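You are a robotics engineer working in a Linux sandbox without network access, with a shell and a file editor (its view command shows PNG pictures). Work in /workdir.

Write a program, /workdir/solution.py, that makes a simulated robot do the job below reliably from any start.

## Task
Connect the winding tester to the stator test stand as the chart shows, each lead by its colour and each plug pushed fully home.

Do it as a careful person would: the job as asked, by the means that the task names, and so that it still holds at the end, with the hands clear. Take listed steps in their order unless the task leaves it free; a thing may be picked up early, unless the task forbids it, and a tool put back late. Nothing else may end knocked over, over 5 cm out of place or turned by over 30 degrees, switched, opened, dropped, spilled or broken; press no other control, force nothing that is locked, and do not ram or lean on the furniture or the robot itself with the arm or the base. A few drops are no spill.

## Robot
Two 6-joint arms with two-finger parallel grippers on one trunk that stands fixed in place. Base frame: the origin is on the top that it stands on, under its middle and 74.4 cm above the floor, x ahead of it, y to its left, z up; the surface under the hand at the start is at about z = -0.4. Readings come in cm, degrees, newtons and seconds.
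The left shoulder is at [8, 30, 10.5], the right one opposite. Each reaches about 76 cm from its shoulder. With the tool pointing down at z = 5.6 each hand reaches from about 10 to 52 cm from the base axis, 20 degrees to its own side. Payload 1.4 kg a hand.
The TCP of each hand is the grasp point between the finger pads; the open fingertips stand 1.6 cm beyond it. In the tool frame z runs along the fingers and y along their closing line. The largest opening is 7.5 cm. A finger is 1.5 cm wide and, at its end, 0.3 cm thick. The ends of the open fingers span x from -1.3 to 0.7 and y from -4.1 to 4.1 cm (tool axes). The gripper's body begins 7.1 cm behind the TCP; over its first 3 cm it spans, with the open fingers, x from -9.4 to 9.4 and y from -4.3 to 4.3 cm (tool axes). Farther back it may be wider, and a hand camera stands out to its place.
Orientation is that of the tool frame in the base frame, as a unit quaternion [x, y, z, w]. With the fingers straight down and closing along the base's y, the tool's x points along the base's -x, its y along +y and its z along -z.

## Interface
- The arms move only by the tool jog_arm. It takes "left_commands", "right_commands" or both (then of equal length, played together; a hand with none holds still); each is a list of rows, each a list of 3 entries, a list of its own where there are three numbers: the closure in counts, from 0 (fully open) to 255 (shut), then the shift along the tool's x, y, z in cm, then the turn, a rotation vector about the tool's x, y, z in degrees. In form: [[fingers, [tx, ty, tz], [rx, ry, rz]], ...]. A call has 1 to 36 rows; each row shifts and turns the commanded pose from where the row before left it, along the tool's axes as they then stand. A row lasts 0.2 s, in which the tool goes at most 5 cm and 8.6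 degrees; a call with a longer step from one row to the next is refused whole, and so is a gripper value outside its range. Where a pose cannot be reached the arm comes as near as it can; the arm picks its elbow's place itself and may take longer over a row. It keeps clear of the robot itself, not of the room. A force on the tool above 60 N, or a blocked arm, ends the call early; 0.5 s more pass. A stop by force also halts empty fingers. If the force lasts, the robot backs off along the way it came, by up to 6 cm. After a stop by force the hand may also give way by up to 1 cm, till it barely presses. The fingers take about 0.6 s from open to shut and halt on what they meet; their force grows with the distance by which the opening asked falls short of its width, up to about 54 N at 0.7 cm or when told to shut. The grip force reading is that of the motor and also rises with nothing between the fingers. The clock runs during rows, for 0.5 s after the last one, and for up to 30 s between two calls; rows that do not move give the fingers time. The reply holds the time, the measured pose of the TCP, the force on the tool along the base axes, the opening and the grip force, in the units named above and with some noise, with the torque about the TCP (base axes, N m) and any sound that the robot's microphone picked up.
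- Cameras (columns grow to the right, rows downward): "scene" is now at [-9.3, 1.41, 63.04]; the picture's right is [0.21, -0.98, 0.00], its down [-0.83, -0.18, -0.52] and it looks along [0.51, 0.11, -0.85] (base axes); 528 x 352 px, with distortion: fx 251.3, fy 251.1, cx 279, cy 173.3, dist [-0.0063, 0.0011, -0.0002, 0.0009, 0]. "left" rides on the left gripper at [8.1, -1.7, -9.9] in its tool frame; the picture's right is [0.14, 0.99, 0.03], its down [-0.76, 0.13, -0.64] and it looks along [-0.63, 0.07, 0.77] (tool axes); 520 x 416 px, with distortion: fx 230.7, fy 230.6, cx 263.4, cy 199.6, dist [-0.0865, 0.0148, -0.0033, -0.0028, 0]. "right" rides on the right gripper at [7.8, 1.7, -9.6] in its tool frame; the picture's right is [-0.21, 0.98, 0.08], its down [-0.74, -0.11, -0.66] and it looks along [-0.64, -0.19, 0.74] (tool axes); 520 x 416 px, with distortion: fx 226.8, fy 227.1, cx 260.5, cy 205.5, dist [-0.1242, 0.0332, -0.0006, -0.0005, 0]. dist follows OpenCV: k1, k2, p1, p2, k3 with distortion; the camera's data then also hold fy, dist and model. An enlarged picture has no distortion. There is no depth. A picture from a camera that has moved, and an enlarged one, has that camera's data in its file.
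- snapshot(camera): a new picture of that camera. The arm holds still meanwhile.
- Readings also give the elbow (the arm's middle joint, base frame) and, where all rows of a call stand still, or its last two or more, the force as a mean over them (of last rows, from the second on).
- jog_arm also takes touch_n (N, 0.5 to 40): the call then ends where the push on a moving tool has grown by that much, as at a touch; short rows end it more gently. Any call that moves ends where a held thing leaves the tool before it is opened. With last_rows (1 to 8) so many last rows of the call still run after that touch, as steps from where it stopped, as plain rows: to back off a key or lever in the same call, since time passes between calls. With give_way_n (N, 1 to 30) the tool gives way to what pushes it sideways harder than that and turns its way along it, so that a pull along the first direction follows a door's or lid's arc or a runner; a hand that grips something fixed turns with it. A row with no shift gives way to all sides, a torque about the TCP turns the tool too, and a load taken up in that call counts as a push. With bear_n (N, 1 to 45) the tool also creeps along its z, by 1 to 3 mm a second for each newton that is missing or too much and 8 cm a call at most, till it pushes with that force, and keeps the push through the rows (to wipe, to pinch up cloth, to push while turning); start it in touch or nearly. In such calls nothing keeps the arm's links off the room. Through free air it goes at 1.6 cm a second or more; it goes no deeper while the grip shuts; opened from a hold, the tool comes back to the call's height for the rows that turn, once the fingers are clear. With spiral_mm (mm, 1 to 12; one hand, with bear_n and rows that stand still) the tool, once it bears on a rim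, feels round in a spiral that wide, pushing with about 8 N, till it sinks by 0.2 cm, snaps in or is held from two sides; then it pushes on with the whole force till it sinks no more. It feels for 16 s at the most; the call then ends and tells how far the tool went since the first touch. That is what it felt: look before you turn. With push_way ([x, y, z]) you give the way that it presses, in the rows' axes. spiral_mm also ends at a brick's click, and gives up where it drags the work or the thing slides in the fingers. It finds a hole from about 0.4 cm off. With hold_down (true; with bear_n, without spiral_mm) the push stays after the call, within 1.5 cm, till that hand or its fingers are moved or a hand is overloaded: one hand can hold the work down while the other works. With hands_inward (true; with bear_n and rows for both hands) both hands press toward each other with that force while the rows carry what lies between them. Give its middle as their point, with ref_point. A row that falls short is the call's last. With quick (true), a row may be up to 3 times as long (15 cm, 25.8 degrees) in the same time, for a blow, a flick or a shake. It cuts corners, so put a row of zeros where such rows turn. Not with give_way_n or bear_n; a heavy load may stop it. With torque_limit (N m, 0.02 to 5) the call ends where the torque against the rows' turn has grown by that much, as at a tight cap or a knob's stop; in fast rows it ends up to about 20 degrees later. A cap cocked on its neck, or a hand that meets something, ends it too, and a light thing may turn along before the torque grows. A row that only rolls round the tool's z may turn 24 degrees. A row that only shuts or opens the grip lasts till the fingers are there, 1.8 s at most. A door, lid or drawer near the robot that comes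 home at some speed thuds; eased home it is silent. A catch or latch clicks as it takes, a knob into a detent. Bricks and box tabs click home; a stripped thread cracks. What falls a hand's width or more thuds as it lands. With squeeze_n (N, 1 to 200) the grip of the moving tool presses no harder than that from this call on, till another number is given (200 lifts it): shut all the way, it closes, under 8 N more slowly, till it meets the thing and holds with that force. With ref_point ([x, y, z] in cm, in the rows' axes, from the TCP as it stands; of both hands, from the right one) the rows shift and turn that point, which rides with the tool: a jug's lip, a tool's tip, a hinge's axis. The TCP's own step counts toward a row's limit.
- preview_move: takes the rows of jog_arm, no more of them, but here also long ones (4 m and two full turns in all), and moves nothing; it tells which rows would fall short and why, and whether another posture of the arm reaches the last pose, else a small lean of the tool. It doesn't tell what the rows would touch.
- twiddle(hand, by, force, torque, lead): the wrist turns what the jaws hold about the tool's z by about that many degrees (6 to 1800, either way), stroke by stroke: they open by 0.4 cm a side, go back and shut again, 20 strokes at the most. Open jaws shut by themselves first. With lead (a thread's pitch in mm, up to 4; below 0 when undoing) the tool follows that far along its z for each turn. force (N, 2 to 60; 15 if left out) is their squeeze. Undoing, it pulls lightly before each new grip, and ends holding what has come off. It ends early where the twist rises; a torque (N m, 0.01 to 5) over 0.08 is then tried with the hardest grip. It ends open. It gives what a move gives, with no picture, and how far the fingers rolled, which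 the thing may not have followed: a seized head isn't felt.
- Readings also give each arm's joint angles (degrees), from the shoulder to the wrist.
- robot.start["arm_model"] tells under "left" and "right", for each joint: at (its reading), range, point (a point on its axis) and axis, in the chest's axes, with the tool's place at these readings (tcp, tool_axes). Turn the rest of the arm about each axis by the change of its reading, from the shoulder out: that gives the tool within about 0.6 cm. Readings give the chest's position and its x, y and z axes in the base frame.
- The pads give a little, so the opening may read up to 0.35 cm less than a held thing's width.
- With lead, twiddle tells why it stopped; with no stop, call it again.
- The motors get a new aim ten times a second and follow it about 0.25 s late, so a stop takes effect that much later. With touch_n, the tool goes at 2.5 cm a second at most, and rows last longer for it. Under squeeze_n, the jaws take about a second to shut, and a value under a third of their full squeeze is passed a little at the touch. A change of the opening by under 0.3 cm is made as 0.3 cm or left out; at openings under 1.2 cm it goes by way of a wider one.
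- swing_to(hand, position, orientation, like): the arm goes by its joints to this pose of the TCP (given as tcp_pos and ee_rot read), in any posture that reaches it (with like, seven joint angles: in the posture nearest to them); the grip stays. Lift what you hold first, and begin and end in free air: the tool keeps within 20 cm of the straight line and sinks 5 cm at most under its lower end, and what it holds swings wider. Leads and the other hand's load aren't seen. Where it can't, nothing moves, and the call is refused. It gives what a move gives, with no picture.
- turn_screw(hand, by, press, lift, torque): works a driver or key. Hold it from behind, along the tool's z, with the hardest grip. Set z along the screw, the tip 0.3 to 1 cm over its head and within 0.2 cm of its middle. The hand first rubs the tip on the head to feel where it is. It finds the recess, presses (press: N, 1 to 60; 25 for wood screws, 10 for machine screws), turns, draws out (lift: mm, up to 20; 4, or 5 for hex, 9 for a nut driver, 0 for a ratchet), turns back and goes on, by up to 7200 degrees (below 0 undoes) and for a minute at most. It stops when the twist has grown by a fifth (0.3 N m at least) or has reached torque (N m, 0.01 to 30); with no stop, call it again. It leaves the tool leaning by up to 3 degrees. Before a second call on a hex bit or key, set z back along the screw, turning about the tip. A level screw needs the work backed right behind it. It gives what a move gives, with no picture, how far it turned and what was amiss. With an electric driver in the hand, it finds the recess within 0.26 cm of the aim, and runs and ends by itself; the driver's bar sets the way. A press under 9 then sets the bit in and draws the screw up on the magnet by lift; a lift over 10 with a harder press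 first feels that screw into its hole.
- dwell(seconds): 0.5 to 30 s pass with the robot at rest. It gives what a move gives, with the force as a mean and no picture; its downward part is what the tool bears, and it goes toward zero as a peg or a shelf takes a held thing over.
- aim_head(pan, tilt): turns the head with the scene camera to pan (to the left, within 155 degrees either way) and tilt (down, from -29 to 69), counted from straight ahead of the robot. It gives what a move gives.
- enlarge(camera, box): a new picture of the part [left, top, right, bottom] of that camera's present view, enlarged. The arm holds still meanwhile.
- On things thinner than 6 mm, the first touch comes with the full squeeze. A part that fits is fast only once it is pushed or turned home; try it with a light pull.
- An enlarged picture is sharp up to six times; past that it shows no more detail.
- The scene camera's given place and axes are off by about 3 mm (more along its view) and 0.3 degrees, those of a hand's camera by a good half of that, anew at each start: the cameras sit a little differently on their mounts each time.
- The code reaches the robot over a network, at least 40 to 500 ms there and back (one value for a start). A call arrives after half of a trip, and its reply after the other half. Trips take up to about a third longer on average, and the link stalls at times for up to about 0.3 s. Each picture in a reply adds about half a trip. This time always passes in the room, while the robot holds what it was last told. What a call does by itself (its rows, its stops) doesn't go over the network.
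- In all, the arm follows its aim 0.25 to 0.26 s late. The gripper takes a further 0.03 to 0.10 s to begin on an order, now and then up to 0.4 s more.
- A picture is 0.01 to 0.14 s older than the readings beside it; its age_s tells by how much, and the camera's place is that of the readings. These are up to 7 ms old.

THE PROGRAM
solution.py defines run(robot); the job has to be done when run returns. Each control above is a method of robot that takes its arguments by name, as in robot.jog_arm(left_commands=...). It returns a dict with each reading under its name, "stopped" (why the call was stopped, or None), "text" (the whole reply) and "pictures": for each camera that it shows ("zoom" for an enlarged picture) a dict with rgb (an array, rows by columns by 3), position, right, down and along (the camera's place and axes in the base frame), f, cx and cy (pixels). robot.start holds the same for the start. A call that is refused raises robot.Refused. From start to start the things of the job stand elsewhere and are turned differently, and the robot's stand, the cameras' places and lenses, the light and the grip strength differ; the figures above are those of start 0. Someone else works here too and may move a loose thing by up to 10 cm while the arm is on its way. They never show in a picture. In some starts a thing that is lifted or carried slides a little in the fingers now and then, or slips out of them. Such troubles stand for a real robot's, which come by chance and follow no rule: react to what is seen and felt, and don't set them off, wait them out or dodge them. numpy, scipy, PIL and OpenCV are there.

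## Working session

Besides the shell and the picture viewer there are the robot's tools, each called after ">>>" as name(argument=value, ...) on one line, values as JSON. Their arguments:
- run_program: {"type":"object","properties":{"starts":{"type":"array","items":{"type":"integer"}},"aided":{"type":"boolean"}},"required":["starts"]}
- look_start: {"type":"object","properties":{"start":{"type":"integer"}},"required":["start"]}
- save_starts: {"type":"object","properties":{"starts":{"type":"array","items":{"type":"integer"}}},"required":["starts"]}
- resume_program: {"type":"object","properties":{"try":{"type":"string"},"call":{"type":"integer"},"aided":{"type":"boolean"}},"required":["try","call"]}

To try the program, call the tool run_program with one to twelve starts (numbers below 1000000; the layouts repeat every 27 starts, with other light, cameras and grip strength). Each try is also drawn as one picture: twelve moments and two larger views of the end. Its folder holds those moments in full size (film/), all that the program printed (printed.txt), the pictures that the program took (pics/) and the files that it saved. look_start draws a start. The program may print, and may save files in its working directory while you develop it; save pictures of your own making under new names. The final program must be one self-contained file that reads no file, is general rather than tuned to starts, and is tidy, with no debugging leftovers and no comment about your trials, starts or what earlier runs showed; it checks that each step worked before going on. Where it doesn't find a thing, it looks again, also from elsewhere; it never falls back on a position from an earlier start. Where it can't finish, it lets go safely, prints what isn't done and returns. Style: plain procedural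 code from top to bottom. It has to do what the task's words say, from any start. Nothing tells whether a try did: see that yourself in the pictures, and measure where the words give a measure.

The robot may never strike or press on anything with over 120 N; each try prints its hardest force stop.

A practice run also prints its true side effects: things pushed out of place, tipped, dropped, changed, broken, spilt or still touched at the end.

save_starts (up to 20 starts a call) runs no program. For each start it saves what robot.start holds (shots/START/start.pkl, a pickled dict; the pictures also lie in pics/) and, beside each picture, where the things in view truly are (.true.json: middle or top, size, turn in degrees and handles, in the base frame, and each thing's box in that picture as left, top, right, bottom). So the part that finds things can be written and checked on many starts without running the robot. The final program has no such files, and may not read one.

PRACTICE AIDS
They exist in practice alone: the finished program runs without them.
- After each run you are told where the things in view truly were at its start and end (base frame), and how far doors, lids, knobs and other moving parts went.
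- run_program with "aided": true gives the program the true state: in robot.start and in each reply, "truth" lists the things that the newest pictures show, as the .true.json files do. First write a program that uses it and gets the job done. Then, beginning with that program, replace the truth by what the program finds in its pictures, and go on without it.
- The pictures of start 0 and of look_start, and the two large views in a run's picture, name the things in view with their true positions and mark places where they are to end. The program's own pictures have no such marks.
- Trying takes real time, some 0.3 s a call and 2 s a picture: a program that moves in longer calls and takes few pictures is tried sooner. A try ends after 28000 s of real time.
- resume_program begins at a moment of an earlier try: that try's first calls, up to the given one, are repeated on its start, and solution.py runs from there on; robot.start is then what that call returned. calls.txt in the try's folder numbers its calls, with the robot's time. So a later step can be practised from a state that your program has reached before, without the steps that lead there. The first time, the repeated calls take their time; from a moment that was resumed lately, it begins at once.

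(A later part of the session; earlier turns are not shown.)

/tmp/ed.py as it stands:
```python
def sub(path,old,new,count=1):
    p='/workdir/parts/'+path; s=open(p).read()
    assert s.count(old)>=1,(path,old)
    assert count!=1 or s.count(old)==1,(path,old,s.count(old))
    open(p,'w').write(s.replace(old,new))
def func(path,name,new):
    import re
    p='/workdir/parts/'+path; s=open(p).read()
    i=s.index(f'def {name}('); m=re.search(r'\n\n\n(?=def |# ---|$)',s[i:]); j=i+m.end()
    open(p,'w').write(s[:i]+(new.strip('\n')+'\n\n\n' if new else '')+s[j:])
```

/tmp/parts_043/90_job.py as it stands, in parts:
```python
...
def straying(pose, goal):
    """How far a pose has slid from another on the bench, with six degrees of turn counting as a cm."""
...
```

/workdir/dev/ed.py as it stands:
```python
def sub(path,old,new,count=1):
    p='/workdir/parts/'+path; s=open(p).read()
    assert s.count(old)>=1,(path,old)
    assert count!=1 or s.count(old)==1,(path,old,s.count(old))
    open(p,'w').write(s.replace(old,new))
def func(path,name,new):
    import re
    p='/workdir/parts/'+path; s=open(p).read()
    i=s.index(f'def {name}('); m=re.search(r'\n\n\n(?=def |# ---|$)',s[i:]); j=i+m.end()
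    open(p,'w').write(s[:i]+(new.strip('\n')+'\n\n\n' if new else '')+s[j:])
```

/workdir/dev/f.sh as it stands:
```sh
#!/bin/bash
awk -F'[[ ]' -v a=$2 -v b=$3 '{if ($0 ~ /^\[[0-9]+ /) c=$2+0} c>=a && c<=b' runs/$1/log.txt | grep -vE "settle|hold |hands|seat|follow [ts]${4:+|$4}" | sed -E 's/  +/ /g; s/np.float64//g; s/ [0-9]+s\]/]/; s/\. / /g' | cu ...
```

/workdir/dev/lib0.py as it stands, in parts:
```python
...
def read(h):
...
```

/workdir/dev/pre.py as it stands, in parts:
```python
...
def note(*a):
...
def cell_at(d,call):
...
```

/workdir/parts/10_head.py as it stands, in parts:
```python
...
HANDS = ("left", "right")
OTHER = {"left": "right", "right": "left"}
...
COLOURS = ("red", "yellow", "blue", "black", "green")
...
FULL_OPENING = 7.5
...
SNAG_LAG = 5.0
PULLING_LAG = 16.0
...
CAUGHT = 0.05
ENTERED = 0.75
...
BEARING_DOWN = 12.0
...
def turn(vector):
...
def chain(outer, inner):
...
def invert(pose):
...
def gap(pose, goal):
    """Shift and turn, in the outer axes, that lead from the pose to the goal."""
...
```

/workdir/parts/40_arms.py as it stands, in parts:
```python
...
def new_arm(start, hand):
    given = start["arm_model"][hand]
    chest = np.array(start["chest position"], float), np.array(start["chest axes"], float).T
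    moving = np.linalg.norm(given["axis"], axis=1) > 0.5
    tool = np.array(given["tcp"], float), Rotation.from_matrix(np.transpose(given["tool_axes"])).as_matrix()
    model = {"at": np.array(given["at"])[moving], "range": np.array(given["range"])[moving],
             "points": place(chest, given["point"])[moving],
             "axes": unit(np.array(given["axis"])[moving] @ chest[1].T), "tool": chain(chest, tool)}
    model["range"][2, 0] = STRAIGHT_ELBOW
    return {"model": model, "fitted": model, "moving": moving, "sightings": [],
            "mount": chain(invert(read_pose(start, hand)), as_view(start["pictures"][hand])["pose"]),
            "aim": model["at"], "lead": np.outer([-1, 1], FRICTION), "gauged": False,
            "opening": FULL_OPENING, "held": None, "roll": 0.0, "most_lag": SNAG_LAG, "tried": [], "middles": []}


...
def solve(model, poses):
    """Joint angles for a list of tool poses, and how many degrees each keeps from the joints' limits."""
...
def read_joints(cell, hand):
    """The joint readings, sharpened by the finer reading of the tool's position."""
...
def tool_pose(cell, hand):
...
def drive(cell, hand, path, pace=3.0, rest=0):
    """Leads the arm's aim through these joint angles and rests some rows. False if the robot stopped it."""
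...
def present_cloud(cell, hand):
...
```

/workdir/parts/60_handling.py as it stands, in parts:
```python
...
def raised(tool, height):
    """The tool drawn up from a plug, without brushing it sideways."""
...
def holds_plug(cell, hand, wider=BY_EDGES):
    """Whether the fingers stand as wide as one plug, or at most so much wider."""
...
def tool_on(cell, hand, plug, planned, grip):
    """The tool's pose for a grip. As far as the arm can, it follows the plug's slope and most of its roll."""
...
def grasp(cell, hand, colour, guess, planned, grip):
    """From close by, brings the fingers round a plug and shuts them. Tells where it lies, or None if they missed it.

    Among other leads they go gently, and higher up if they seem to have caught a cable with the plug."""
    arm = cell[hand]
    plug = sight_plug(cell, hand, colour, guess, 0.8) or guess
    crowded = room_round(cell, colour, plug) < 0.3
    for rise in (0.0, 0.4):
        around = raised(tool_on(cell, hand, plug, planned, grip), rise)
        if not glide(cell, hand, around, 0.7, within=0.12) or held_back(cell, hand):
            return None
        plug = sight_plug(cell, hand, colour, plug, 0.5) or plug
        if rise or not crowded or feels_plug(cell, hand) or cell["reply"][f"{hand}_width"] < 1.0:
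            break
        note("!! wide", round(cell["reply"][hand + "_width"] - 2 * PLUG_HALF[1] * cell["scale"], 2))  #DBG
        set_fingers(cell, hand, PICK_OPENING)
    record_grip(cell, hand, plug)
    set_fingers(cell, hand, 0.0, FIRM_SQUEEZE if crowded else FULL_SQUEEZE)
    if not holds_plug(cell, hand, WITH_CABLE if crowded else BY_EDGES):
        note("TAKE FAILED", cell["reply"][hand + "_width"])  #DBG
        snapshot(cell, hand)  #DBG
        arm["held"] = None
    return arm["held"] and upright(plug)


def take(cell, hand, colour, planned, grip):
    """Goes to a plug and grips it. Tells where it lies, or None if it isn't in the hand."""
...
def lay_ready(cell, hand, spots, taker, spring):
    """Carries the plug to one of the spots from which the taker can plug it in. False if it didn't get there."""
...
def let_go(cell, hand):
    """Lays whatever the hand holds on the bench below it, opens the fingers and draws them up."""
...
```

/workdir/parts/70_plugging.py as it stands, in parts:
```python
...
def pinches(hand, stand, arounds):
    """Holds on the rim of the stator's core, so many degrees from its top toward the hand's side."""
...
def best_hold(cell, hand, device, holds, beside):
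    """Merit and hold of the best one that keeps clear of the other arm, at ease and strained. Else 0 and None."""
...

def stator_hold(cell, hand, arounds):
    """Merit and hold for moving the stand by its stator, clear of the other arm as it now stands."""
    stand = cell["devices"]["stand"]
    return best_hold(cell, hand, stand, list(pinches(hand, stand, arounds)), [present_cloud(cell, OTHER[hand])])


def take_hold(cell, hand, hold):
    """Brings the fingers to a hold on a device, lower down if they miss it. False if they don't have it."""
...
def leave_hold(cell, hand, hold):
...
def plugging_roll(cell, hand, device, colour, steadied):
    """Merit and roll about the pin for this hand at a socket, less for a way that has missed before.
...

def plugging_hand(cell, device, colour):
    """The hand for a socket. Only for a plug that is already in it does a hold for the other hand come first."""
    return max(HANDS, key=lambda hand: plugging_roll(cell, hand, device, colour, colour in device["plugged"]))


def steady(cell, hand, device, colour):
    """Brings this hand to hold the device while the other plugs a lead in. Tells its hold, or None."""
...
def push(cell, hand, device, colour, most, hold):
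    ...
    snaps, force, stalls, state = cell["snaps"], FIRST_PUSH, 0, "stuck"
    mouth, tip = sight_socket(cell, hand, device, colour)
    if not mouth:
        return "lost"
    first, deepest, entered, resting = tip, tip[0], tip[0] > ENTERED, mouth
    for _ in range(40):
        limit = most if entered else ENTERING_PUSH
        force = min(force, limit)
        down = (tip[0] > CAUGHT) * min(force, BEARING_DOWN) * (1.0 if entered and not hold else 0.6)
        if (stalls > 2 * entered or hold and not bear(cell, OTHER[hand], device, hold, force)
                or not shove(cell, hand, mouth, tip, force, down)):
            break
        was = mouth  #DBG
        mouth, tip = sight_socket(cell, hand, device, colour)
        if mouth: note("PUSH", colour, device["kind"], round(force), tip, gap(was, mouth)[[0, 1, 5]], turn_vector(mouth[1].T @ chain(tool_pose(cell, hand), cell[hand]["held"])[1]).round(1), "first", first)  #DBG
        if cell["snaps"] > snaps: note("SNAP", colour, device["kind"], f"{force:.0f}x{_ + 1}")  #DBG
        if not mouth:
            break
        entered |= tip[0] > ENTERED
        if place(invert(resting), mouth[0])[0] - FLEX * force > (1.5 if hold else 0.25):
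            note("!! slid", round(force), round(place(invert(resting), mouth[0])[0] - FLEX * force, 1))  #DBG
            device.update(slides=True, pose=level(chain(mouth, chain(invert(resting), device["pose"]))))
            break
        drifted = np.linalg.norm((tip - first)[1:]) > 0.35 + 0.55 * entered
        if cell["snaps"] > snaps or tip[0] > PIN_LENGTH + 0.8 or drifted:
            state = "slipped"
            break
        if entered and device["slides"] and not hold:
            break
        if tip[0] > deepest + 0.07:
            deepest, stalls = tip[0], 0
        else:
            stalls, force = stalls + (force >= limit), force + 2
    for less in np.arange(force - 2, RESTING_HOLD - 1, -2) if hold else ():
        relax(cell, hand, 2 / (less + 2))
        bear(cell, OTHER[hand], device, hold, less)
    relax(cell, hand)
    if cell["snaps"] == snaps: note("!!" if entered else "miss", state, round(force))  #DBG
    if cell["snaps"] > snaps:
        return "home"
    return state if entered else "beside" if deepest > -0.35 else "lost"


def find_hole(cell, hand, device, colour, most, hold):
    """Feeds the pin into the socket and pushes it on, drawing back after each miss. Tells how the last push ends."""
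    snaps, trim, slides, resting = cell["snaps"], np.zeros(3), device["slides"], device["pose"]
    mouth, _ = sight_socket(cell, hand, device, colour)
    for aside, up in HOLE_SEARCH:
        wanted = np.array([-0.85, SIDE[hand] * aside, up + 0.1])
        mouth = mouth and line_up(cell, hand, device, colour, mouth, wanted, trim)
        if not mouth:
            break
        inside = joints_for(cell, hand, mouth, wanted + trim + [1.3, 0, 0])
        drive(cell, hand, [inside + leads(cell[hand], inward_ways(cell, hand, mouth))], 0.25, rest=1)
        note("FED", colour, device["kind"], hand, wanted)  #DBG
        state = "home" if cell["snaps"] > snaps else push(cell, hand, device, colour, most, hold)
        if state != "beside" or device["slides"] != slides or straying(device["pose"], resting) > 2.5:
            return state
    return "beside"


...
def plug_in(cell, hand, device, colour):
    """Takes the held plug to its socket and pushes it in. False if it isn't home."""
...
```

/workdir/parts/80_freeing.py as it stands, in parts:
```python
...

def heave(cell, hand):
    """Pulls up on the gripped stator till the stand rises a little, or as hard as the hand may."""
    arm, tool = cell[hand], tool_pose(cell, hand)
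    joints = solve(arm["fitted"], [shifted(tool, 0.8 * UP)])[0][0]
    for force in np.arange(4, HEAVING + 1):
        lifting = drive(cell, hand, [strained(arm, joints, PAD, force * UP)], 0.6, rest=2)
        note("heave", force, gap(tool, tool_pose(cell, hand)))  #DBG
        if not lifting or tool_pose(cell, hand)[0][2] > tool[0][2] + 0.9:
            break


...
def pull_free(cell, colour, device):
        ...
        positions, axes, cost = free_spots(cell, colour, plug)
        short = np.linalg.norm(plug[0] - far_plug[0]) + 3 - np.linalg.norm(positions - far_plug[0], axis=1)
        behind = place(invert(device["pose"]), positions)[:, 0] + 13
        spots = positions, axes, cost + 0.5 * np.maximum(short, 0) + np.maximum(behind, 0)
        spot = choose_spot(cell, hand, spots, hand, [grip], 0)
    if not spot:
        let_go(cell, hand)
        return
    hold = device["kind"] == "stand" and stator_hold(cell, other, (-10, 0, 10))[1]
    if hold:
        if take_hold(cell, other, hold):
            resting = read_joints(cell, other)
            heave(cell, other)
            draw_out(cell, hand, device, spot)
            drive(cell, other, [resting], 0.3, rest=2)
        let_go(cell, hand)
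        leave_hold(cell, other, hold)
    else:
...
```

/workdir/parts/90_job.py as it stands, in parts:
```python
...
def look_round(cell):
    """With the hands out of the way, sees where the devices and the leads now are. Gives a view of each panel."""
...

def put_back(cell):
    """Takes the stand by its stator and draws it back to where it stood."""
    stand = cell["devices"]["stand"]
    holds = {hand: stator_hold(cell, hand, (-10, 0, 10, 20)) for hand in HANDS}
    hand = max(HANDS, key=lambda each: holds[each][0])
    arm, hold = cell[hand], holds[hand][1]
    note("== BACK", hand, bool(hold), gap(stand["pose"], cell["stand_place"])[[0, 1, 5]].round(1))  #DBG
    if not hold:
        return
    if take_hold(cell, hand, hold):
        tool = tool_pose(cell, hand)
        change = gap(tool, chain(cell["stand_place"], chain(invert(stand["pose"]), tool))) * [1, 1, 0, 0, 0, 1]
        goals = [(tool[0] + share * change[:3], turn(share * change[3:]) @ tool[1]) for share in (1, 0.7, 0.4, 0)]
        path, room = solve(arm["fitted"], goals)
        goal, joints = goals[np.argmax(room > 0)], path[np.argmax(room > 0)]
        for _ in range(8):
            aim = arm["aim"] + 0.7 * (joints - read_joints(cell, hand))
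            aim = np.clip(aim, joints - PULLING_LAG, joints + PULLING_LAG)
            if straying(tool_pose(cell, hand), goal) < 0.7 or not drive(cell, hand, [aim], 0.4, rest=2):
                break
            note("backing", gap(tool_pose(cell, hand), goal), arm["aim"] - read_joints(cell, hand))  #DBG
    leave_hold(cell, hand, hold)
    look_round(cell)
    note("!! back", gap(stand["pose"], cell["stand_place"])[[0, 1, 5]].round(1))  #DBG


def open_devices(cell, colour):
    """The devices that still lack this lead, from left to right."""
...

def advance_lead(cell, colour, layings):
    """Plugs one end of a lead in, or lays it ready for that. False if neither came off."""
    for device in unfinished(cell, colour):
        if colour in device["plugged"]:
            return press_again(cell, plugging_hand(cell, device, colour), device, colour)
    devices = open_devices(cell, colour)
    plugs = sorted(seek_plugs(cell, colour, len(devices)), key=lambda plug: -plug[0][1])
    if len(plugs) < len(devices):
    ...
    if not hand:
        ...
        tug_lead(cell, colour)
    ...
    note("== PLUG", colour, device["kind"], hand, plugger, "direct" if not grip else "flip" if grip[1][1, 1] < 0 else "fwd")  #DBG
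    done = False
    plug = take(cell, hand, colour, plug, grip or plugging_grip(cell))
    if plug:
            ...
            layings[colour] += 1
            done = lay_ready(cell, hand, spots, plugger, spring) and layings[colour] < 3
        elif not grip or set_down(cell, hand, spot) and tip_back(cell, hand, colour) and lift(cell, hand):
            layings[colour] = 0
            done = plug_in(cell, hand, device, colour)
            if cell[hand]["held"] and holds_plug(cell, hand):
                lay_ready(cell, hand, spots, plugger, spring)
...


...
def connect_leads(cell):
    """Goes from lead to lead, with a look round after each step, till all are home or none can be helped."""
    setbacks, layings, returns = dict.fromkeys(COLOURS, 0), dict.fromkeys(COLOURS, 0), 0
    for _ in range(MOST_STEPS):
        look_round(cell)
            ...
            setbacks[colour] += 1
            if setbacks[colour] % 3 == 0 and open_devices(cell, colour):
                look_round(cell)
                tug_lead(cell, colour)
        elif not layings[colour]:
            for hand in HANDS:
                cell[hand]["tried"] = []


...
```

```bash
cd /workdir; rm -rf dev/parts_050; cp -r parts dev/parts_050; cat > /tmp/e.py <<'E'
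exec(open('/workdir/dev/ed.py').read())
sub('40_arms.py','''            "opening": FULL_OPENING, "held": None, "roll": 0.0, "most_lag": SNAG_LAG, "tried": [], "middles": []}''',
'''            "opening": FULL_OPENING, "held": None, "roll": 0.0, "most_lag": SNAG_LAG,
            "tried": [], "lower": 0.0, "middles": []}''')
sub('60_handling.py','''        around = raised(tool_on(cell, hand, plug, planned, grip), rise)
''','''        around = raised(tool_on(cell, hand, plug, planned, grip), rise - arm["lower"])
''')
sub('90_job.py','''                lay_ready(cell, hand, spots, plugger, spring)
    let_go(cell, hand)
''','''                lay_ready(cell, hand, spots, plugging_hand(cell, device, colour), spring)
    elif cell["reply"][f"{hand}_width"] < 0.2:
        cell[hand]["lower"] = min(cell[hand]["lower"] + 0.3, 0.6)
    let_go(cell, hand)
''')
sub('90_job.py','''    """Plugs one end of a lead in, or lays it ready for that. False if neither came off."""''',
'''    """Plugs one end of a lead in, or lays it ready for that. False if neither came off.

    Fingers that come up empty reach lower the next time."""''')
sub('90_job.py','''                cell[hand]["tried"] = []''','''                cell[hand].update(tried=[], lower=0.0)''')
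func('90_job.py','put_back','''def drawn_back(cell, tool, share):
    """The pose of a tool that has drawn the stand by a share of the way back to where it stood."""
    home = chain(cell["stand_place"], chain(invert(cell["devices"]["stand"]["pose"]), tool))
    change = share * gap(tool, home) * [1, 1, 0, 0, 0, 1]
    return tool[0] + change[:3], turn(change[3:]) @ tool[1]


def drawing_hold(cell, hand):
    """Merit and hold on the stator, the better the farther this hand can draw the stand back with it."""
    stand = cell["devices"]["stand"]
    holds = list(pinches(hand, stand, (-10, 0, 10, 20)))
    for share in (0.4, 0.7, 1.0):
        _, room = solve(cell[hand]["fitted"], [drawn_back(cell, hold["tool"], share) for hold in holds])
        for hold in itertools.compress(holds, room > 3):
            hold.update(merit=hold["merit"] + 0.6, share=share)
    return best_hold(cell, hand, stand, [hold for hold in holds if "share" in hold], [present_cloud(cell, OTHER[hand])])


def put_back(cell):
    """Takes the stand by its stator and draws it back to where it stood."""
    holds = {hand: drawing_hold(cell, hand) for hand in HANDS}
    hand = max(HANDS, key=lambda each: holds[each][0])
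    arm, hold = cell[hand], holds[hand][1]
    stand = cell["devices"]["stand"]; note("== BACK", hand, hold and hold["share"], gap(stand["pose"], cell["stand_place"])[[0, 1, 5]].round(1))  #DBG
    if not hold:
        return
    if take_hold(cell, hand, hold):
        goals = [drawn_back(cell, tool_pose(cell, hand), share) for share in np.linspace(hold["share"], 0, 8)]
        path, room = solve(arm["fitted"], goals)
        goal, joints = goals[np.argmax(room > 0)], path[np.argmax(room > 0)]
        for _ in range(8):
            aim = arm["aim"] + 0.7 * (joints - read_joints(cell, hand))
            aim = np.clip(aim, joints - PULLING_LAG, joints + PULLING_LAG)
            if straying(tool_pose(cell, hand), goal) < 0.7 or not drive(cell, hand, [aim], 0.4, rest=2):
                break
            note("backing", gap(tool_pose(cell, hand), goal), arm["aim"] - read_joints(cell, hand))  #DBG
    leave_hold(cell, hand, hold)
    look_round(cell)
    note("!! back", gap(stand["pose"], cell["stand_place"])[[0, 1, 5]].round(1))  #DBG
''')
func('70_plugging.py','stator_hold','')
sub('80_freeing.py','''    hold = device["kind"] == "stand" and stator_hold(cell, other, (-10, 0, 10))[1]
''','''    hold = device["kind"] == "stand" and lifting_hold(cell, other)
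''')
sub('80_freeing.py','''def heave(cell, hand):''','''def lifting_hold(cell, hand):
    """A hold on the top of the stator that is clear of the other arm as it now stands, or None."""
    stand = cell["devices"]["stand"]
    return best_hold(cell, hand, stand, list(pinches(hand, stand, (-10, 0, 10))), [present_cloud(cell, OTHER[hand])])[1]


def heave(cell, hand):''')
sub('70_plugging.py','''        down = (tip[0] > CAUGHT) * min(force, BEARING_DOWN) * (1.0 if entered and not hold else 0.6)
''','''        share = 0.6 if hold else 1.4 if device["slides"] else 1.0 if entered else 0.6
        down = (tip[0] > CAUGHT) * share * min(force, BEARING_DOWN)
''')
sub('70_plugging.py','straying(device["pose"], resting) > 2.5','straying(device["pose"], resting) > (2.5 if hold else 1.2)')
func('70_plugging.py','plugging_hand','''def plugging_hand(cell, device, colour):
    """The hand for a socket. A hold for the other hand comes first only once the plug has proved to need it."""
    missed = any(miss[0] == colour for miss in device["misses"])
    steadied = colour in device["plugged"] or device["slides"] and missed
    return max(HANDS, key=lambda hand: plugging_roll(cell, hand, device, colour, steadied))
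''')
E
python3 /tmp/e.py; grep -n -B3 -A6 "^def take_hold" parts/70_plugging.py | head -20; python3 dev/lint.py; python3 dev/build.py dev/r.py 'MAXR[0]=4' 'FROM[0]="050_start95/cell_258"'; cat dev/build.py | head -70
```

```text
182-    return best_hold(cell, hand, device, ways_to_hold(hand, device, colour), beside)
183-
184-
185:def take_hold(cell, hand, hold):
186-    """Brings the fingers to a hold on a device, lower down if they miss it. False if they don't have it."""
187-    cell[hand]["opening"], pinching = hold["opening"], hold["opening"] > hold["closing"]
188-    for lower in (0.0, 0.5, 1.0) if travel(cell, hand, shifted(hold["tool"], 3.5 * UP)) else ():
189-        if not glide(cell, hand, shifted(hold["tool"], -lower * UP), 0.7, within=pinching and 0.2):
190-            break
191-        note("pinch", tool_pose(cell, hand)[0] - hold["tool"][0])  #DBG
unused ['run'] dups []
run UNDEFINED {'refusal'}
long ['        if state != "beside" or device["']
DEV run UNDEFINED {'refusal'}
['dev/r.py', 'MAXR[0]=4', 'FROM[0]="050_start95/cell_258"'] 2417 lines
import sys,glob
# build.py [final | dev] [file.py ...] ["python line" ...]
args=sys.argv[1:]
s=''.join(open(f).read() for f in sorted(glob.glob('/workdir/parts/*.py')))
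if 'final' in args: s=''.join(l for l in s.splitlines(True) if not l.rstrip().endswith('#DBG')).rstrip()+'\n'
else:
    s+=''.join(open(f).read() for f in args if f.endswith('.py'))
    s+=open('/workdir/dev/prelude.py').read()
    s+=''.join(a+'\n' for a in args if '=' in a)
compile(s,'solution.py','exec'); open('/workdir/solution.py','w').write(s); print(args,len(s.splitlines()),'lines')
```

```bash
cd /workdir; cat > /tmp/e.py <<'E'
exec(open('/workdir/dev/ed.py').read())
sub('70_plugging.py','''        if state != "beside" or device["slides"] != slides or straying(device["pose"], resting) > (2.5 if hold else 1.2):
''','''        adrift = straying(device["pose"], resting) > (2.5 if hold else 1.2)
        if state != "beside" or device["slides"] != slides or adrift:
''')
E
python3 /tmp/e.py; python3 dev/lint.py; python3 dev/build.py dev/r.py 'MAXR[0]=4' 'FROM[0]="050_start95/cell_258"'
```

```text
unused ['run'] dups []
run UNDEFINED {'refusal'}
long []
DEV run UNDEFINED {'refusal'}
['dev/r.py', 'MAXR[0]=4', 'FROM[0]="050_start95/cell_258"'] 2418 lines
```

>>> resume_program(try="050_start95", call=258)

```text
refused: try: one of 048_start84, 048_start82, 049_start90, 049_start86, 049_start87, 049_start89, 049_start91, 049_start103, 049_start88, 049_start95, 049_start93, 050_start94
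```

```bash
cd /workdir; python3 dev/build.py 'MAXR[0]=7'
```

```text
['MAXR[0]=7'] 2411 lines
```

>>> run_program(starts=[95,93,87])

```text
start 95: the program ran to its end; ended at 1358 s after 604 calls; force stops 0; side effects: none; picture: runs/051_start95/film.png
truly, at the start (base frame, cm): red test lead middle [33.7, -1.5, 0.5]; red plug middle [44.1, 22.2, 0.6], turned 148.0 degrees; red plug middle [25.3, -26.1, 0.6], turned -66.0 degrees; yellow test lead middle [21.3, 2.9, 0.5]; yellow plug middle [30.0, 22.0, 1.2], turned -60.0 degrees; yellow plug middle [14.9, -21.2, 0.6], turned -52.0 degrees; blue test lead middle [37.7, -4.8, 0.3]; blue plug middle [49.7, 17.9, 0.6], turned -100.0 degrees; blue plug middle [28.0, -28.9, 0.6], turned 125.0 degrees; black test lead middle [27.0, -7.7, 0.2]; black plug middle [22.6, 16.1, 0.6], turned -56.0 degrees; black plug middle [20.8, -32.2, 0.6], turned -176.0 degrees; green test lead middle [33.0, -16.7, 0.2]; green plug middle [36.0, 9.0, 0.6], turned 98.0 degrees; green plug middle [35.8, -41.0, 0.6], turned 132.0 degrees; stator test stand middle [44.9, -26.4, 7.0], turned -92.0 degrees
truly, at the end (base frame, cm): red test lead middle [34.8, -1.0, 0.3]; red plug middle [44.6, 22.8, 0.6], turned 144.0 degrees; red plug middle [25.8, -25.2, 0.6], turned 74.0 degrees; yellow test lead middle [21.3, 2.9, 0.5]; yellow plug middle [30.0, 22.0, 1.2], turned -60.0 degrees; yellow plug middle [14.9, -21.2, 0.6], turned -52.0 degrees; blue test lead middle [36.0, -4.2, 0.4]; blue plug middle [49.7, 17.8, 0.6], turned -150.0 degrees; blue plug middle [27.6, -28.4, 0.6], turned 119.0 degrees; black test lead middle [27.0, -7.7, 0.2]; black plug middle [22.6, 16.1, 0.6], turned -56.0 degrees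; black plug middle [20.8, -32.2, 0.6], turned 171.0 degrees; green test lead middle [30.5, -7.2, 1.5]; green plug middle [48.6, -7.7, 3.8], turned -84.0 degrees; green plug middle [27.4, 1.1, 0.7], turned 146.0 degrees; phase separator middle [28.1, 49.2, 4.7], turned -104.0 degrees
Not done: the red lead is not home in the tester.
Not done: the red lead is not home in the stand.
Not done: the yellow lead is not home in the tester.
Not done: the yellow lead is not home in the stand.
Not done: the blue lead is not home in the tester.
Not done: the blue lead is not home in the stand.
Not done: the black lead is not home in the tester.
Not done: the black lead is not home in the stand.
Not done: the green lead is not home in the stand.

start 93: the program ran to its end; ended at 990 s after 552 calls; force stops 0; side effects: none; picture: runs/051_start93/film.png
truly, at the start (base frame, cm): red test lead middle [32.4, -5.0, -0.7]; red plug middle [37.2, 17.6, -0.3], turned -46.0 degrees; red plug middle [29.3, -29.5, -0.3], turned -82.0 degrees; yellow test lead middle [24.0, -13.7, -0.7]; yellow plug middle [21.4, 11.4, -0.3], turned -41.0 degrees; yellow plug middle [21.9, -38.9, -0.3], turned -176.0 degrees; blue test lead middle [41.6, -0.7, -0.7]; blue plug middle [46.0, 24.9, -0.3], turned -170.0 degrees; blue plug middle [37.2, -26.3, -0.3], turned -9.0 degrees; black test lead middle [24.0, 2.6, -0.6]; black plug middle [24.9, 27.8, -0.3], turned -57.0 degrees; black plug middle [19.1, -22.2, -0.3], turned 167.0 degrees; green test lead middle [35.7, -18.5, -0.7]; green plug middle [36.5, 6.6, -0.3], turned -11.0 degrees; green plug middle [32.1, -43.7, -0.3], turned 70.0 degrees; stator test stand middle [48.5, -26.9, 5.8], turned -98.0 degrees
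truly, at the end (base frame, cm): red test lead middle [33.9, -3.8, 0.4]; red plug middle [45.3, 12.8, 2.7], turned -93.0 degrees; red plug middle [41.9, -21.8, 2.7], turned 104.0 degrees; yellow test lead middle [24.0, -13.8, -0.7]; yellow plug middle [21.4, 11.4, -0.3], turned -41.0 degrees; yellow plug middle [21.8, -39.1, -0.3], turned 180.0 degrees; blue test lead middle [33.0, -10.4, 0.4]; blue plug middle [43.8, 4.8, 2.7], turned -97.0 degrees; blue plug middle [40.7, -29.9, 2.7], turned -99.0 degrees; black test lead middle [23.9, 2.6, -0.6]; black plug middle [24.9, 27.8, -0.3], turned -45.0 degrees; black plug middle [19.0, -22.3, -0.3], turned 171.0 degrees; green test lead middle [29.2, -9.1, 0.6]; green plug middle [42.3, -3.2, 2.7], turned -81.0 degrees; green plug middle [42.5, -17.8, 2.7], turned 99.0 degrees; phase separator middle [29.5, 47.4, 3.6], turned -97.0 degrees
Not done: the yellow lead is not home in the tester.
Not done: the yellow lead is not home in the stand.
Not done: the black lead is not home in the tester.
Not done: the black lead is not home in the stand.

start 87: the program ran to its end; ended at 753 s after 502 calls; force stops 0; side effects: none; picture: runs/051_start87/film.png
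truly, at the start (base frame, cm): red test lead middle [29.4, -15.1, -0.5]; red plug middle [30.2, 10.9, -0.2], turned -131.0 degrees; red plug middle [28.2, -41.2, -0.2], turned -22.0 degrees; yellow test lead middle [14.6, -3.6, -0.6]; yellow plug middle [13.4, 21.0, -0.2], turned -37.0 degrees; yellow plug middle [16.1, -28.7, -0.2], turned 61.0 degrees; blue test lead middle [37.9, -7.1, -0.6]; blue plug middle [39.7, 19.0, -0.2], turned -160.0 degrees; blue plug middle [36.3, -33.1, -0.2], turned -9.0 degrees; black test lead middle [25.9, -7.2, -0.6]; black plug middle [20.4, 16.7, -0.2], turned -115.0 degrees; black plug middle [24.4, -31.1, -0.2], turned 91.0 degrees; green test lead middle [27.7, -6.5, -0.3]; green plug middle [25.3, 18.9, -0.2], turned 50.0 degrees; green plug middle [30.7, -31.5, -0.2], turned -72.0 degrees; stator test stand middle [47.0, -24.9, 6.2], turned -87.0 degrees
truly, at the end (base frame, cm): red test lead middle [28.4, -15.0, -0.4]; red plug middle [30.2, 11.0, -0.2], turned -143.0 degrees; red plug middle [28.2, -41.1, -0.2], turned 137.0 degrees; yellow test lead middle [14.6, -3.6, -0.6]; yellow plug middle [13.4, 21.0, -0.2], turned -37.0 degrees; yellow plug middle [16.1, -28.7, -0.2], turned 61.0 degrees; blue test lead middle [30.8, -11.4, 0.9]; blue plug middle [42.9, 3.0, 3.0], turned -84.0 degrees; blue plug middle [39.9, -29.1, 3.0], turned -89.0 degrees; black test lead middle [25.6, -7.2, -0.6]; black plug middle [20.5, 17.1, -0.2], turned -135.0 degrees; black plug middle [24.4, -31.1, -0.2], turned 8.0 degrees; green test lead middle [29.8, -9.4, 1.1]; green plug middle [42.8, -5.5, 3.0], turned -76.0 degrees; green plug middle [39.8, -16.3, 3.0], turned 91.0 degrees; phase separator middle [29.2, 43.2, 3.9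], turned -93.0 degrees
Not done: the red lead is not home in the tester.
Not done: the red lead is not home in the stand.
Not done: the yellow lead is not home in the tester.
Not done: the yellow lead is not home in the stand.
Not done: the black lead is not home in the tester.
Not done: the black lead is not home in the stand.
```

```bash
cd /workdir; python3 dev/sum.py 051 | sed -E 's/<([0-9]+):laid>/L/g; s/<[0-9]+:rolled[^>]*>/R/g' | cut -c1-1800
```

```text
## 87 [4/10 t:-0.0,0.0,0 s:0.4,0.4,-2] | 64 gre>t rrdi s5x4 | 125 gre>s rrfw <180:slid 5 0.30> <181:stuck 5> <182:no hold> <187:stuck 5>  FALSE last@5(1.55) SETB(l3f1) | 199 AGAIN green stand short left <228:p-15> s5x3 | 260 blu>t llfw s5x4 | 330 blu>s rrfw SETB | 369 blu>s rrfw <408:not held> L SETB | 434 blu>s rrdi <468:P0> s5x3 END 502 751s
## 93 [6/10 t:0.0,0.0,0 s:0.0,-0.0,0] | 64 gre>t rrdi s11x8 f3 | 159 gre>s rrdi <165:sloped 0.80> s5x3 | 216 blu>t llfw s5x3 | 283 blu>s rrfw s13x9 | 368 red>t lldi s9x5 | 422 red>s rrfw <470:not held> L SETB | 495 red>s rrdi <497:sloped 2.00> s7x4 END 552 985s
## 95 [1/10 t:4.0,-0.3,15 s:1.8,1.2,-10] | 64 gre>t rrfw <75:wide 0.12> <81:slip 3.40> <138:slipped 7>  FALSE last@7(1.88) SETB(l4f1) | 150 AGAIN green tester short right <164: the held thing left the tool; the c> <165:stuck 5> <170:W30> <180:slid 7 1.80> <185:stuck 7>  FALSE last@7(2.46) SETB(l2f0) | 205 AGAIN green tester short right <230:p15> <248:slid 13 2.00> <257:stuck 13>  FALSE last@13(1.38) SETB(l6f0) | 274 TUG green right 36. -11. 1. 30 3 <279:tugged 0.00> <284:tugged 0.24> <288: the held thing left the tool; the c> | 303 AGAIN green tester short right <322:p0> <336:slid 11 1.50> <344:stuck 11>  FALSE last@11(1.35) SETB(l3f0) | 360 AGAIN green tester short right <383:p0> s13x8 | 429 gre>s rrfw SETB | 468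 gre>s rrdi <504:slid 5 0.50> <506:no hold> <516:slid 5 0.40> <529:slid 5 0.30> <540:slid 5 0.30> <553:slid 5 0.80> L SETB(l15f5) | 583 TUG green left 28. 3. 1. 7 4 <588:tugged 0.36> END 604 1351s
```

```bash
cd /workdir; bash dev/f.sh 051_start95 110 430 "drive|travel|sight|panel|line" | grep -E "PUSH|FED|miss|SNAP|AGAIN|!!|gentle|SAYS|STOP|sits" | cut -c1-135 | head -90
```

```text
[112] sits True -1.29 0.20 2.17
[124] FED green tester right [-0.85 -0 0.1 ]
[127] PUSH green tester 5 [ 1.05 -0.11 -0.14] [ 0.09 -0.07 -0.11] [-1.6 -0.1 -1 ] first [0.52 0.07 0.64]
[129] PUSH green tester 5 [ 1.19 -0.09 -0.18] [-0.06 -0.02 -0.03] [-1.1 -0.1 -0.5] first [0.52 0.07 0.64]
[131] PUSH green tester 5 [ 1.77 -0.09 -0.19] [-0.02 -0.02 0.05] [-1.1 -0.9 -0.8] first [0.52 0.07 0.64]
[133] PUSH green tester 5 [ 1.82 -0.08 -0.22] [-0 0.01 -0.05] [-1.5 -0.2 -0.4] first [0.52 0.07 0.64]
[135] PUSH green tester 7 [ 1.87 -0.09 -0.24] [ 0.02 -0.03 -0.04] [-1.9 -0.2 -0.4] first [0.52 0.07 0.64]
[137] PUSH green tester 7 [ 1.88 -0.09 -0.27] [0 0.01 0.03] [-1.6 0.1 -0.4] first [0.52 0.07 0.64]
[138] !! slipped 7
[150] == AGAIN green tester short right
[160] gentle 0.40 6.00
[164] SAYS stopped in row 9 (right hand): the held thing left the tool; the commanded pose is now the measured one
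[164] STOPPED right stopped in row 9 (right hand): the held thing left the tool; the commanded pose is now the measured one
[165] !! stuck 5
[170] !! W30
[175] PUSH green tester 5 [ 2.36 0.44 -1.03] [ 0.69 -0.13 0.48] [29.3 -1 -0.7] first [ 2.22 0.24 -1.09]
[177] PUSH green tester 5 [ 2.4 0.43 -1.05] [0.61 0.07 1.03] [29.1 -1 -0.9] first [ 2.22 0.24 -1.09]
[180] PUSH green tester 7 [ 2.46 0.42 -1.06] [ 0.71 -0.06 1.25] [29 -1.5 -1.2] first [ 2.22 0.24 -1.09]
[180] !! slid 7 1.80
[185] !! stuck 7
[205] == AGAIN green tester short right
[223] gentle 0.06 7.70
[230] !! p15
[235] PUSH green tester 5 [ 1.25 -0 0 ] [ 0.09 -0.13 -0.37] [13.2 -0 0.5] first [1.18 0 0 ]
[238] PUSH green tester 7 [ 1.29 -0 0.01] [ 0.2 -0.03 0.37] [13.6 -0.7 -0.1] first [1.18 0 0 ]
[240] PUSH green tester 7 [ 1.3 -0.01 0 ] [ 0.09 -0.01 0.2 ] [13.6 -0.1 -0 ] first [1.18 0 0 ]
[242] PUSH green tester 9 [ 1.32 -0.01 0.01] [ 0.35 -0.04 0.91] [13.3 -0.7 -0.4] first [1.18 0 0 ]
[244] PUSH green tester 11 [ 1.34 -0.01 0.03] [ 0.42 -0.16 1.16] [13.5 -0.9 -0.6] first [1.18 0 0 ]
[246] PUSH green tester 13 [ 1.37 -0.03 0.05] [ 0.62 -0.15 1.66] [12.9 -1.1 -0.9] first [1.18 0 0 ]
[248] PUSH green tester 13 [ 1.38 -0.03 0.05] [ 0.58 -0.16 1.83] [13.1 -1.1 -0.9] first [1.18 0 0 ]
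[248] !! slid 13 2.00
[257] !! stuck 13
[279] !! tugged 0.00
[284] !! tugged 0.24
[288] SAYS stopped in row 1 (right hand): the held thing left the tool; the commanded pose is now the measured one
[288] STOPPED right stopped in row 1 (right hand): the held thing left the tool; the commanded pose is now the measured one
[303] == AGAIN green tester short right
[315] gentle 0.14 6.40
[322] !! p0
[327] PUSH green tester 5 [ 1.23 -0.01 -0.17] [ 0.08 -0.05 -0.31] [-1.7 0.2 0.5] first [ 1.19 -0.02 -0.01]
[330] PUSH green tester 7 [ 1.28 -0.02 -0.13] [ 0.26 -0.06 0.68] [-1.6 -0.4 -0.5] first [ 1.19 -0.02 -0.01]
[332] PUSH green tester 7 [ 1.29 -0.01 -0.15] [ 0.32 -0.07 0.73] [-1.6 -0.2 -0.7] first [ 1.19 -0.02 -0.01]
[334] PUSH green tester 9 [ 1.32 -0.04 -0.13] [ 0.62 -0.13 1.38] [-1.6 -0.9 -1.2] first [ 1.19 -0.02 -0.01]
[336] PUSH green tester 11 [ 1.35 -0.04 -0.14] [ 0.57 -0.13 1.3 ] [-1.7 -0.8 -1 ] first [ 1.19 -0.02 -0.01]
[336] !! slid 11 1.50
[344] !! stuck 11
[360] == AGAIN green tester short right
[376] gentle -0.06 6.60
[383] !! p0
[388] PUSH green tester 5 [ 1.21 -0.01 -0.01] [ 0.05 -0.09 -0.31] [-1.8 0.1 0.5] first [ 1.19 -0.02 -0.01]
[391] PUSH green tester 7 [ 1.22 -0.02 -0.01] [0.03 0.01 0.02] [-1.7 0.3 0.5] first [ 1.19 -0.02 -0.01]
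[393] PUSH green tester 9 [ 1.28 -0.01 -0.01] [ 0.05 -0.01 -0.13] [-2 0.1 0.8] first [ 1.19 -0.02 -0.01]
[395] PUSH green tester 9 [ 1.3 -0.01 -0.01] [-0 -0 0.01] [-1.8 0.2 0.6] first [ 1.19 -0.02 -0.01]
[397] PUSH green tester 11 [ 1.31 -0.02 0.02] [ 0.3 -0.04 0.64] [-1.6 -0.1 -0.2] first [ 1.19 -0.02 -0.01]
[399] PUSH green tester 13 [ 1.35 -0.01 0.01] [ 0.11 -0.02 0.2 ] [-2.3 0.3 0.4] first [ 1.19 -0.02 -0.01]
[401] PUSH green tester 13 [ 1.49 -0.01 0.01] [-0.02 -0 -0.03] [-1.8 0.2 0.7] first [ 1.19 -0.02 -0.01]
[402] SAYS heard: snap
[403] PUSH green tester 13 [ 1.73 -0 0.02] [-0 -0.01 0.02] [-1.6 0.2 0.5] first [ 1.19 -0.02 -0.01]
[403] SNAP green tester 13x8
```

```bash
cd /workdir; bash dev/f.sh 051_start95 480 604 "drive|travel|sight|panel|line" | grep -E "PUSH|FED|miss|SNAP|AGAIN|!!|gentle|SAYS|STOP|sits|spot" | cut -c1-135 | head -50
```

```text
[491] sits True -0.17 0.20 2.11
[501] FED green stand right [-0.85 -0 0.1 ]
[504] PUSH green stand 5 [ 0.46 -0.01 0.08] [ 0.64 0.15 -1.88] [-0.5 -0.7 1.5] first [ 0.29 -0.01 0.08]
[504] !! slid 5 0.50
[505] miss stuck 5
[506] !! no hold
[513] FED green stand right [-0.85 -0 0.1 ]
[516] PUSH green stand 5 [ 0.43 -0.01 -0.01] [ 0.57 0.13 -1.77] [-0.1 -0.4 1.4] first [0.29 0.02 0.07]
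[516] !! slid 5 0.40
[517] miss stuck 5
[526] FED green stand right [-0.85 -0 0.1 ]
[529] PUSH green stand 5 [ 0.4 -0.01 -0.07] [ 0.46 0.02 -1.57] [-0.3 -0.6 1 ] first [ 0.26 -0.01 0.02]
[529] !! slid 5 0.30
[530] miss stuck 5
[537] FED green stand right [-0.85 -0.1 0.05]
[540] PUSH green stand 5 [ 0.41 -0.01 -0.12] [ 0.42 0.06 -1.48] [-0.4 -0.3 1.4] first [ 0.25 -0.01 -0.06]
[540] !! slid 5 0.30
[541] miss stuck 5
[548] FED green stand right [-0.85 -0 0.24]
[551] PUSH green stand 5 [ 0.41 -0.02 -0.17] [ 0.41 0.02 -1.34] [-0.6 -0.5 0.9] first [ 0.22 -0 -0.1 ]
[553] PUSH green stand 5 [ 0.42 0 -0.23] [ 0.6 0.09 -1.98] [ 0 -0.5 1.7] first [ 0.22 -0 -0.1 ]
[553] !! slid 5 0.80
[554] miss stuck 5
[558] spot [34 10 0.02] 60.00 3.64 1.00
[558] !! laid
[588] !! tugged 0.36
```

```bash
cd /workdir; cat > /tmp/ent.py <<'E'
import re,glob,numpy as np
def nums(s): return [float(x) for x in re.findall(r'-?\d+\.?\d*',s)]
for name,pat in (('no down',['043','044','045','048','049']),('down',['050','051'])):
    R=[]
    for f in sorted(sum([glob.glob(f'/workdir/runs/{p}_*/log.txt') for p in pat],[])):
        t=open(f).read()
        for part in t.split('FED ')[1:]:
            part=re.split(r'\] (?:miss|!! stuck|!! slipped|SNAP)',part)[0]
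            P=[nums(l.split('PUSH')[1]) for l in part.splitlines() if 'PUSH' in l]
            if not P: continue
            P=np.array(P); x=P[:,1]; ent=np.flatnonzero(x>.75)
            n=ent[0]+1 if len(ent) else len(P)
            slid=P[:n,4].sum()
            drift=np.linalg.norm(P[n-1,2:4]-P[0,11:13])
            R.append((len(ent)>0,n,slid,drift,P[0,10],P[n-1,0]))
            if slid>.4 and not len(ent): print('  ',f.split('/')[-2],part.split('[')[0],P[0,10:13],P[n-1,1:4],round(slid,1))
    R=np.array(R)
    print(name,len(R),'entered',R[:,0].mean().round(3),'in first shove',((R[:,0]>0)&(R[:,1]==1)).mean().round(3),'slid>.4',(R[:,2]>.4).mean().round(3),'slid&entered',((R[:,2]>.4)&(R[:,0]>0)).sum(),'drift miss',((R[:,3]>.35)&(R[:,0]==0)).mean().round(3))
E
python3 /tmp/ent.py
```

```text
   044_start71 red tester left  [ 0.13 -0.04 -0.34] [0.59 0.1  0.05] 0.9
   045_start72 green tester right  [0.3  0.01 0.03] [ 0.54 -0.02  0.06] 1.3
   048_start82 red tester left  [-0.59  0.08  0.3 ] [0.   0.14 0.26] 0.8
   049_start93 red stand right  [ 0.38 -0.07  0.04] [ 0.48 -0.05  0.05] 1.0
   049_start93 red stand right  [ 0.34 -0.03  0.05] [ 0.47 -0.04  0.07] 0.9
   049_start93 red stand right  [ 0.44 -0.04  0.03] [ 0.51 -0.02  0.07] 1.1
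   049_start93 red stand right  [ 0.35 -0.03  0.06] [ 0.54 -0.03  0.08] 0.9
   049_start93 red stand right  [ 0.19  0.   -0.06] [ 0.55 -0.02  0.08] 0.8
   049_start93 yellow tester left  [-0.23 -0.02 -0.44] [-0.22 -0.08  0.7 ] 1.7
   049_start93 yellow tester left  [-0.23 -0.   -0.44] [-0.2  -0.15 -1.13] 0.5
   049_start93 yellow tester left  [-0.15  0.01  0.2 ] [ 0.23 -0.    0.32] 2.7
   049_start93 yellow tester left  [ 0.15 -0.02  0.3 ] [ 0.33 -0.01  0.29] 2.2
   049_start93 black stand right  [0.24 0.02 0.04] [0.35 0.01 0.06] 1.8
   049_start93 black stand right  [0.24 0.01 0.03] [ 0.37  0.01 -0.03] 2.2
no down 541 entered 0.789 in first shove 0.743 slid>.4 0.046 slid&entered 11 drift miss 0.185
   050_start95 green stand right  [0.33 0.03 0.02] [ 0.49 -0.01  0.03] 0.6
   050_start95 green stand right  [0.32 0.02 0.01] [ 0.48 -0.01  0.01] 0.7
   050_start95 green stand right  [0.31 0.02 0.01] [ 0.51 -0.01 -0.  ] 0.5
   050_start95 green stand right  [ 0.3  -0.02 -0.01] [ 0.49 -0.01 -0.  ] 0.5
   050_start95 green stand right  [ 0.2  -0.    0.01] [ 0.5  -0.01 -0.02] 0.9
   050_start95 green stand right  [ 0.34  0.01 -0.03] [ 0.5  -0.01 -0.01] 0.8
   050_start95 green stand right  [ 0.34  0.01 -0.04] [ 0.48 -0.01 -0.02] 0.6
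   051_start95 green stand right  [ 0.29 -0.01  0.08] [ 0.46 -0.01  0.08] 0.6
   051_start95 green stand right  [0.29 0.02 0.07] [ 0.43 -0.01 -0.01] 0.6
   051_start95 green stand right  [ 0.26 -0.01  0.02] [ 0.4  -0.01 -0.07] 0.5
   051_start95 green stand right  [ 0.25 -0.01 -0.06] [ 0.41 -0.01 -0.12] 0.4
   051_start95 green stand right  [ 0.22 -0.   -0.1 ] [ 0.42  0.   -0.23] 1.0
down 95 entered 0.821 in first shove 0.768 slid>.4 0.137 slid&entered 1 drift miss 0.053
```

```bash
cd /workdir; cat > /tmp/e.py <<'E'
exec(open('/workdir/dev/ed.py').read())
sub('70_plugging.py','''        share = 0.6 if hold else 1.4 if device["slides"] else 1.0 if entered else 0.6
        down = (tip[0] > CAUGHT) * share * min(force, BEARING_DOWN)
''','''        down = (tip[0] > CAUGHT) * min(force, BEARING_DOWN) * (1.0 if entered and not hold else 0.6)
''')
sub('70_plugging.py','(2.5 if hold else 1.2)','(2.5 if hold else 0.7)')
sub('70_plugging.py','''        entered |= tip[0] > ENTERED
''','''        entering = tip[0] > ENTERED and not entered
        entered |= entering
''')
sub('70_plugging.py','''        if entered and device["slides"] and not hold:
            break
''','''        if entered and device["slides"] and not hold:
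            break
        if entering:
            first = tip
''')
sub('70_plugging.py','''        return "home"
    return state if entered''','''        return "home"
    if entered and not holds_plug(cell, hand):
        return "slipped"
    return state if entered''')
sub('90_job.py','def advance_lead(cell, colour, layings):','def advance_lead(cell, colour, layings, fumbles):')
sub('90_job.py','''    done = False
    plug = take(''','''    done, fumbled = False, True
    plug = take(''')
sub('90_job.py','''            layings[colour] = 0
            done = plug_in(cell, hand, device, colour)
''','''            layings[colour], fumbled = 0, False
            done = plug_in(cell, hand, device, colour)
''')
sub('90_job.py','''    let_go(cell, hand)
    return done
''','''    let_go(cell, hand)
    fumbles[colour] = fumbles[colour] + (not done) if fumbled else 0
    return done
''')
sub('90_job.py','''    Fingers that come up empty reach lower the next time."""''','''    A failure before the plug gets to its socket is a fumble. Fingers that come up empty reach lower the next time."""''')
sub('90_job.py','''    setbacks, layings, returns = dict.fromkeys(COLOURS, 0), dict.fromkeys(COLOURS, 0), 0
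''','''    setbacks, layings, fumbles = (dict.fromkeys(COLOURS, 0) for _ in range(3))
    returns = 0
''')
sub('90_job.py','advance_lead(cell, colour, layings):','advance_lead(cell, colour, layings, fumbles):')
sub('90_job.py','''            if setbacks[colour] % 3 == 0 and open_devices(cell, colour):
                look_round(cell)
''','''            if fumbles[colour] == 3:
                fumbles[colour] = 0
                look_round(cell)
''')
E
python3 /tmp/e.py; python3 dev/lint.py; cat > /tmp/pb.py <<'E'
exec(open('/workdir/dev/pre.py').read())
cell=cell_at('runs/050_start95',493)
for hand in HANDS:
    t=time.time(); m,h=drawing_hold(cell,hand); print(hand,m,h and h['share'],time.time()-t)
    if h: print(solve(cell[hand]['fitted'],[drawn_back(cell,h['tool'],s) for s in np.linspace(h['share'],0,8)])[1])
    print(bool(lifting_hold(cell,hand)))
cell=cell_at('runs/051_start95',580)
s=cell['devices']['stand']; print(s['misses'],s['slides']); print(plugging_hand(cell,s,'green'))
E
python3 /tmp/pb.py | cut -c1-160; ls runs/051_start95 | grep cell | tr '\n' ' '; sed -n '/^def push/,/^def find_hole/p' parts/70_plugging.py | grep -v DBG
```

```text
unused ['run'] dups []
run UNDEFINED {'refusal'}
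long []
DEV run UNDEFINED {'refusal'}
hold left 0.0 None
left 0.0 None 0.11709356307983398
hold left 0.0 None
False
hold right 4.0 (('z14r33a28.8c2.3s20', array([ -9.,  23.,  84.,  50.,  35., -60.])), 26.0)
right 4.0 1.0 0.10993719100952148
[ 6.93 11.55 16.21 20.85 25.41 29.85 32.17 33.22]
hold right 2.9333333333333336 (('z14r15a30.5c1.8s16', array([-13.,  33.,  72.,  68.,  21., -81.])), 26.0)
True
[('green', 'right', np.float64(0.0))] True
hold right 2.5816173879888757 (('z14r13a2.5c1.6s15', array([-14.,  30.,  78.,  70.,  21., -85.])), 26.0)
hold right 2.5816173879888757 (('z14r13a2.5c1.6s15', array([-14.,  30.,  78.,  70.,  21., -85.])), 26.0)
hold right 2.5816173879888757 (('z14r13a4.9c1.6s15', array([-14.,  30.,  78.,  70.,  21., -85.])), 26.0)
hands green stand left [  1.86  -0.     2.06 -15.     1.91 -30.  ]
hold left 0.0 None
hold left 0.0 None
hold left 0.0 None
hands green stand right [ 0.48  0.    0.45 15.    0.3  30.  ]
left
cell_150.pkl cell_205.pkl cell_303.pkl cell_360.pkl cell_427.pkl cell_466.pkl cell_60.pkl cell_604.pkl def push(cell, hand, device, colour, most, hold):
    """Twists the plug on with the least force that keeps it going. Stops if the device slides instead.

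    Tells whether it snaps "home", is "stuck", has "slipped" in the fingers or is "beside" the hole.
    It is "lost" if the panel isn't seen or the pin doesn't get to it."""
    snaps, force, stalls, state = cell["snaps"], FIRST_PUSH, 0, "stuck"
    mouth, tip = sight_socket(cell, hand, device, colour)
    if not mouth:
        return "lost"
    first, deepest, entered, resting = tip, tip[0], tip[0] > ENTERED, mouth
    for _ in range(40):
        limit = most if entered else ENTERING_PUSH
        force = min(force, limit)
        down = (tip[0] > CAUGHT) * min(force, BEARING_DOWN) * (1.0 if entered and not hold else 0.6)
        if (stalls > 2 * entered or hold and not bear(cell, OTHER[hand], device, hold, force)
                or not shove(cell, hand, mouth, tip, force, down)):
            break
        mouth, tip = sight_socket(cell, hand, device, colour)
        if not mouth:
            break
        entering = tip[0] > ENTERED and not entered
        entered |= entering
        if place(invert(resting), mouth[0])[0] - FLEX * force > (1.5 if hold else 0.25):
            device.update(slides=True, pose=level(chain(mouth, chain(invert(resting), device["pose"]))))
            break
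        drifted = np.linalg.norm((tip - first)[1:]) > 0.35 + 0.55 * entered
        if cell["snaps"] > snaps or tip[0] > PIN_LENGTH + 0.8 or drifted:
            state = "slipped"
            break
        if entered and device["slides"] and not hold:
            break
        if entering:
            first = tip
        if tip[0] > deepest + 0.07:
            deepest, stalls = tip[0], 0
        else:
            stalls, force = stalls + (force >= limit), force + 2
    for less in np.arange(force - 2, RESTING_HOLD - 1, -2) if hold else ():
        relax(cell, hand, 2 / (less + 2))
        bear(cell, OTHER[hand], device, hold, less)
    relax(cell, hand)
    if cell["snaps"] > snaps:
        return "home"
    if entered and not holds_plug(cell, hand):
        return "slipped"
    return state if entered else "beside" if deepest > -0.35 else "lost"


def find_hole(cell, hand, device, colour, most, hold):
```

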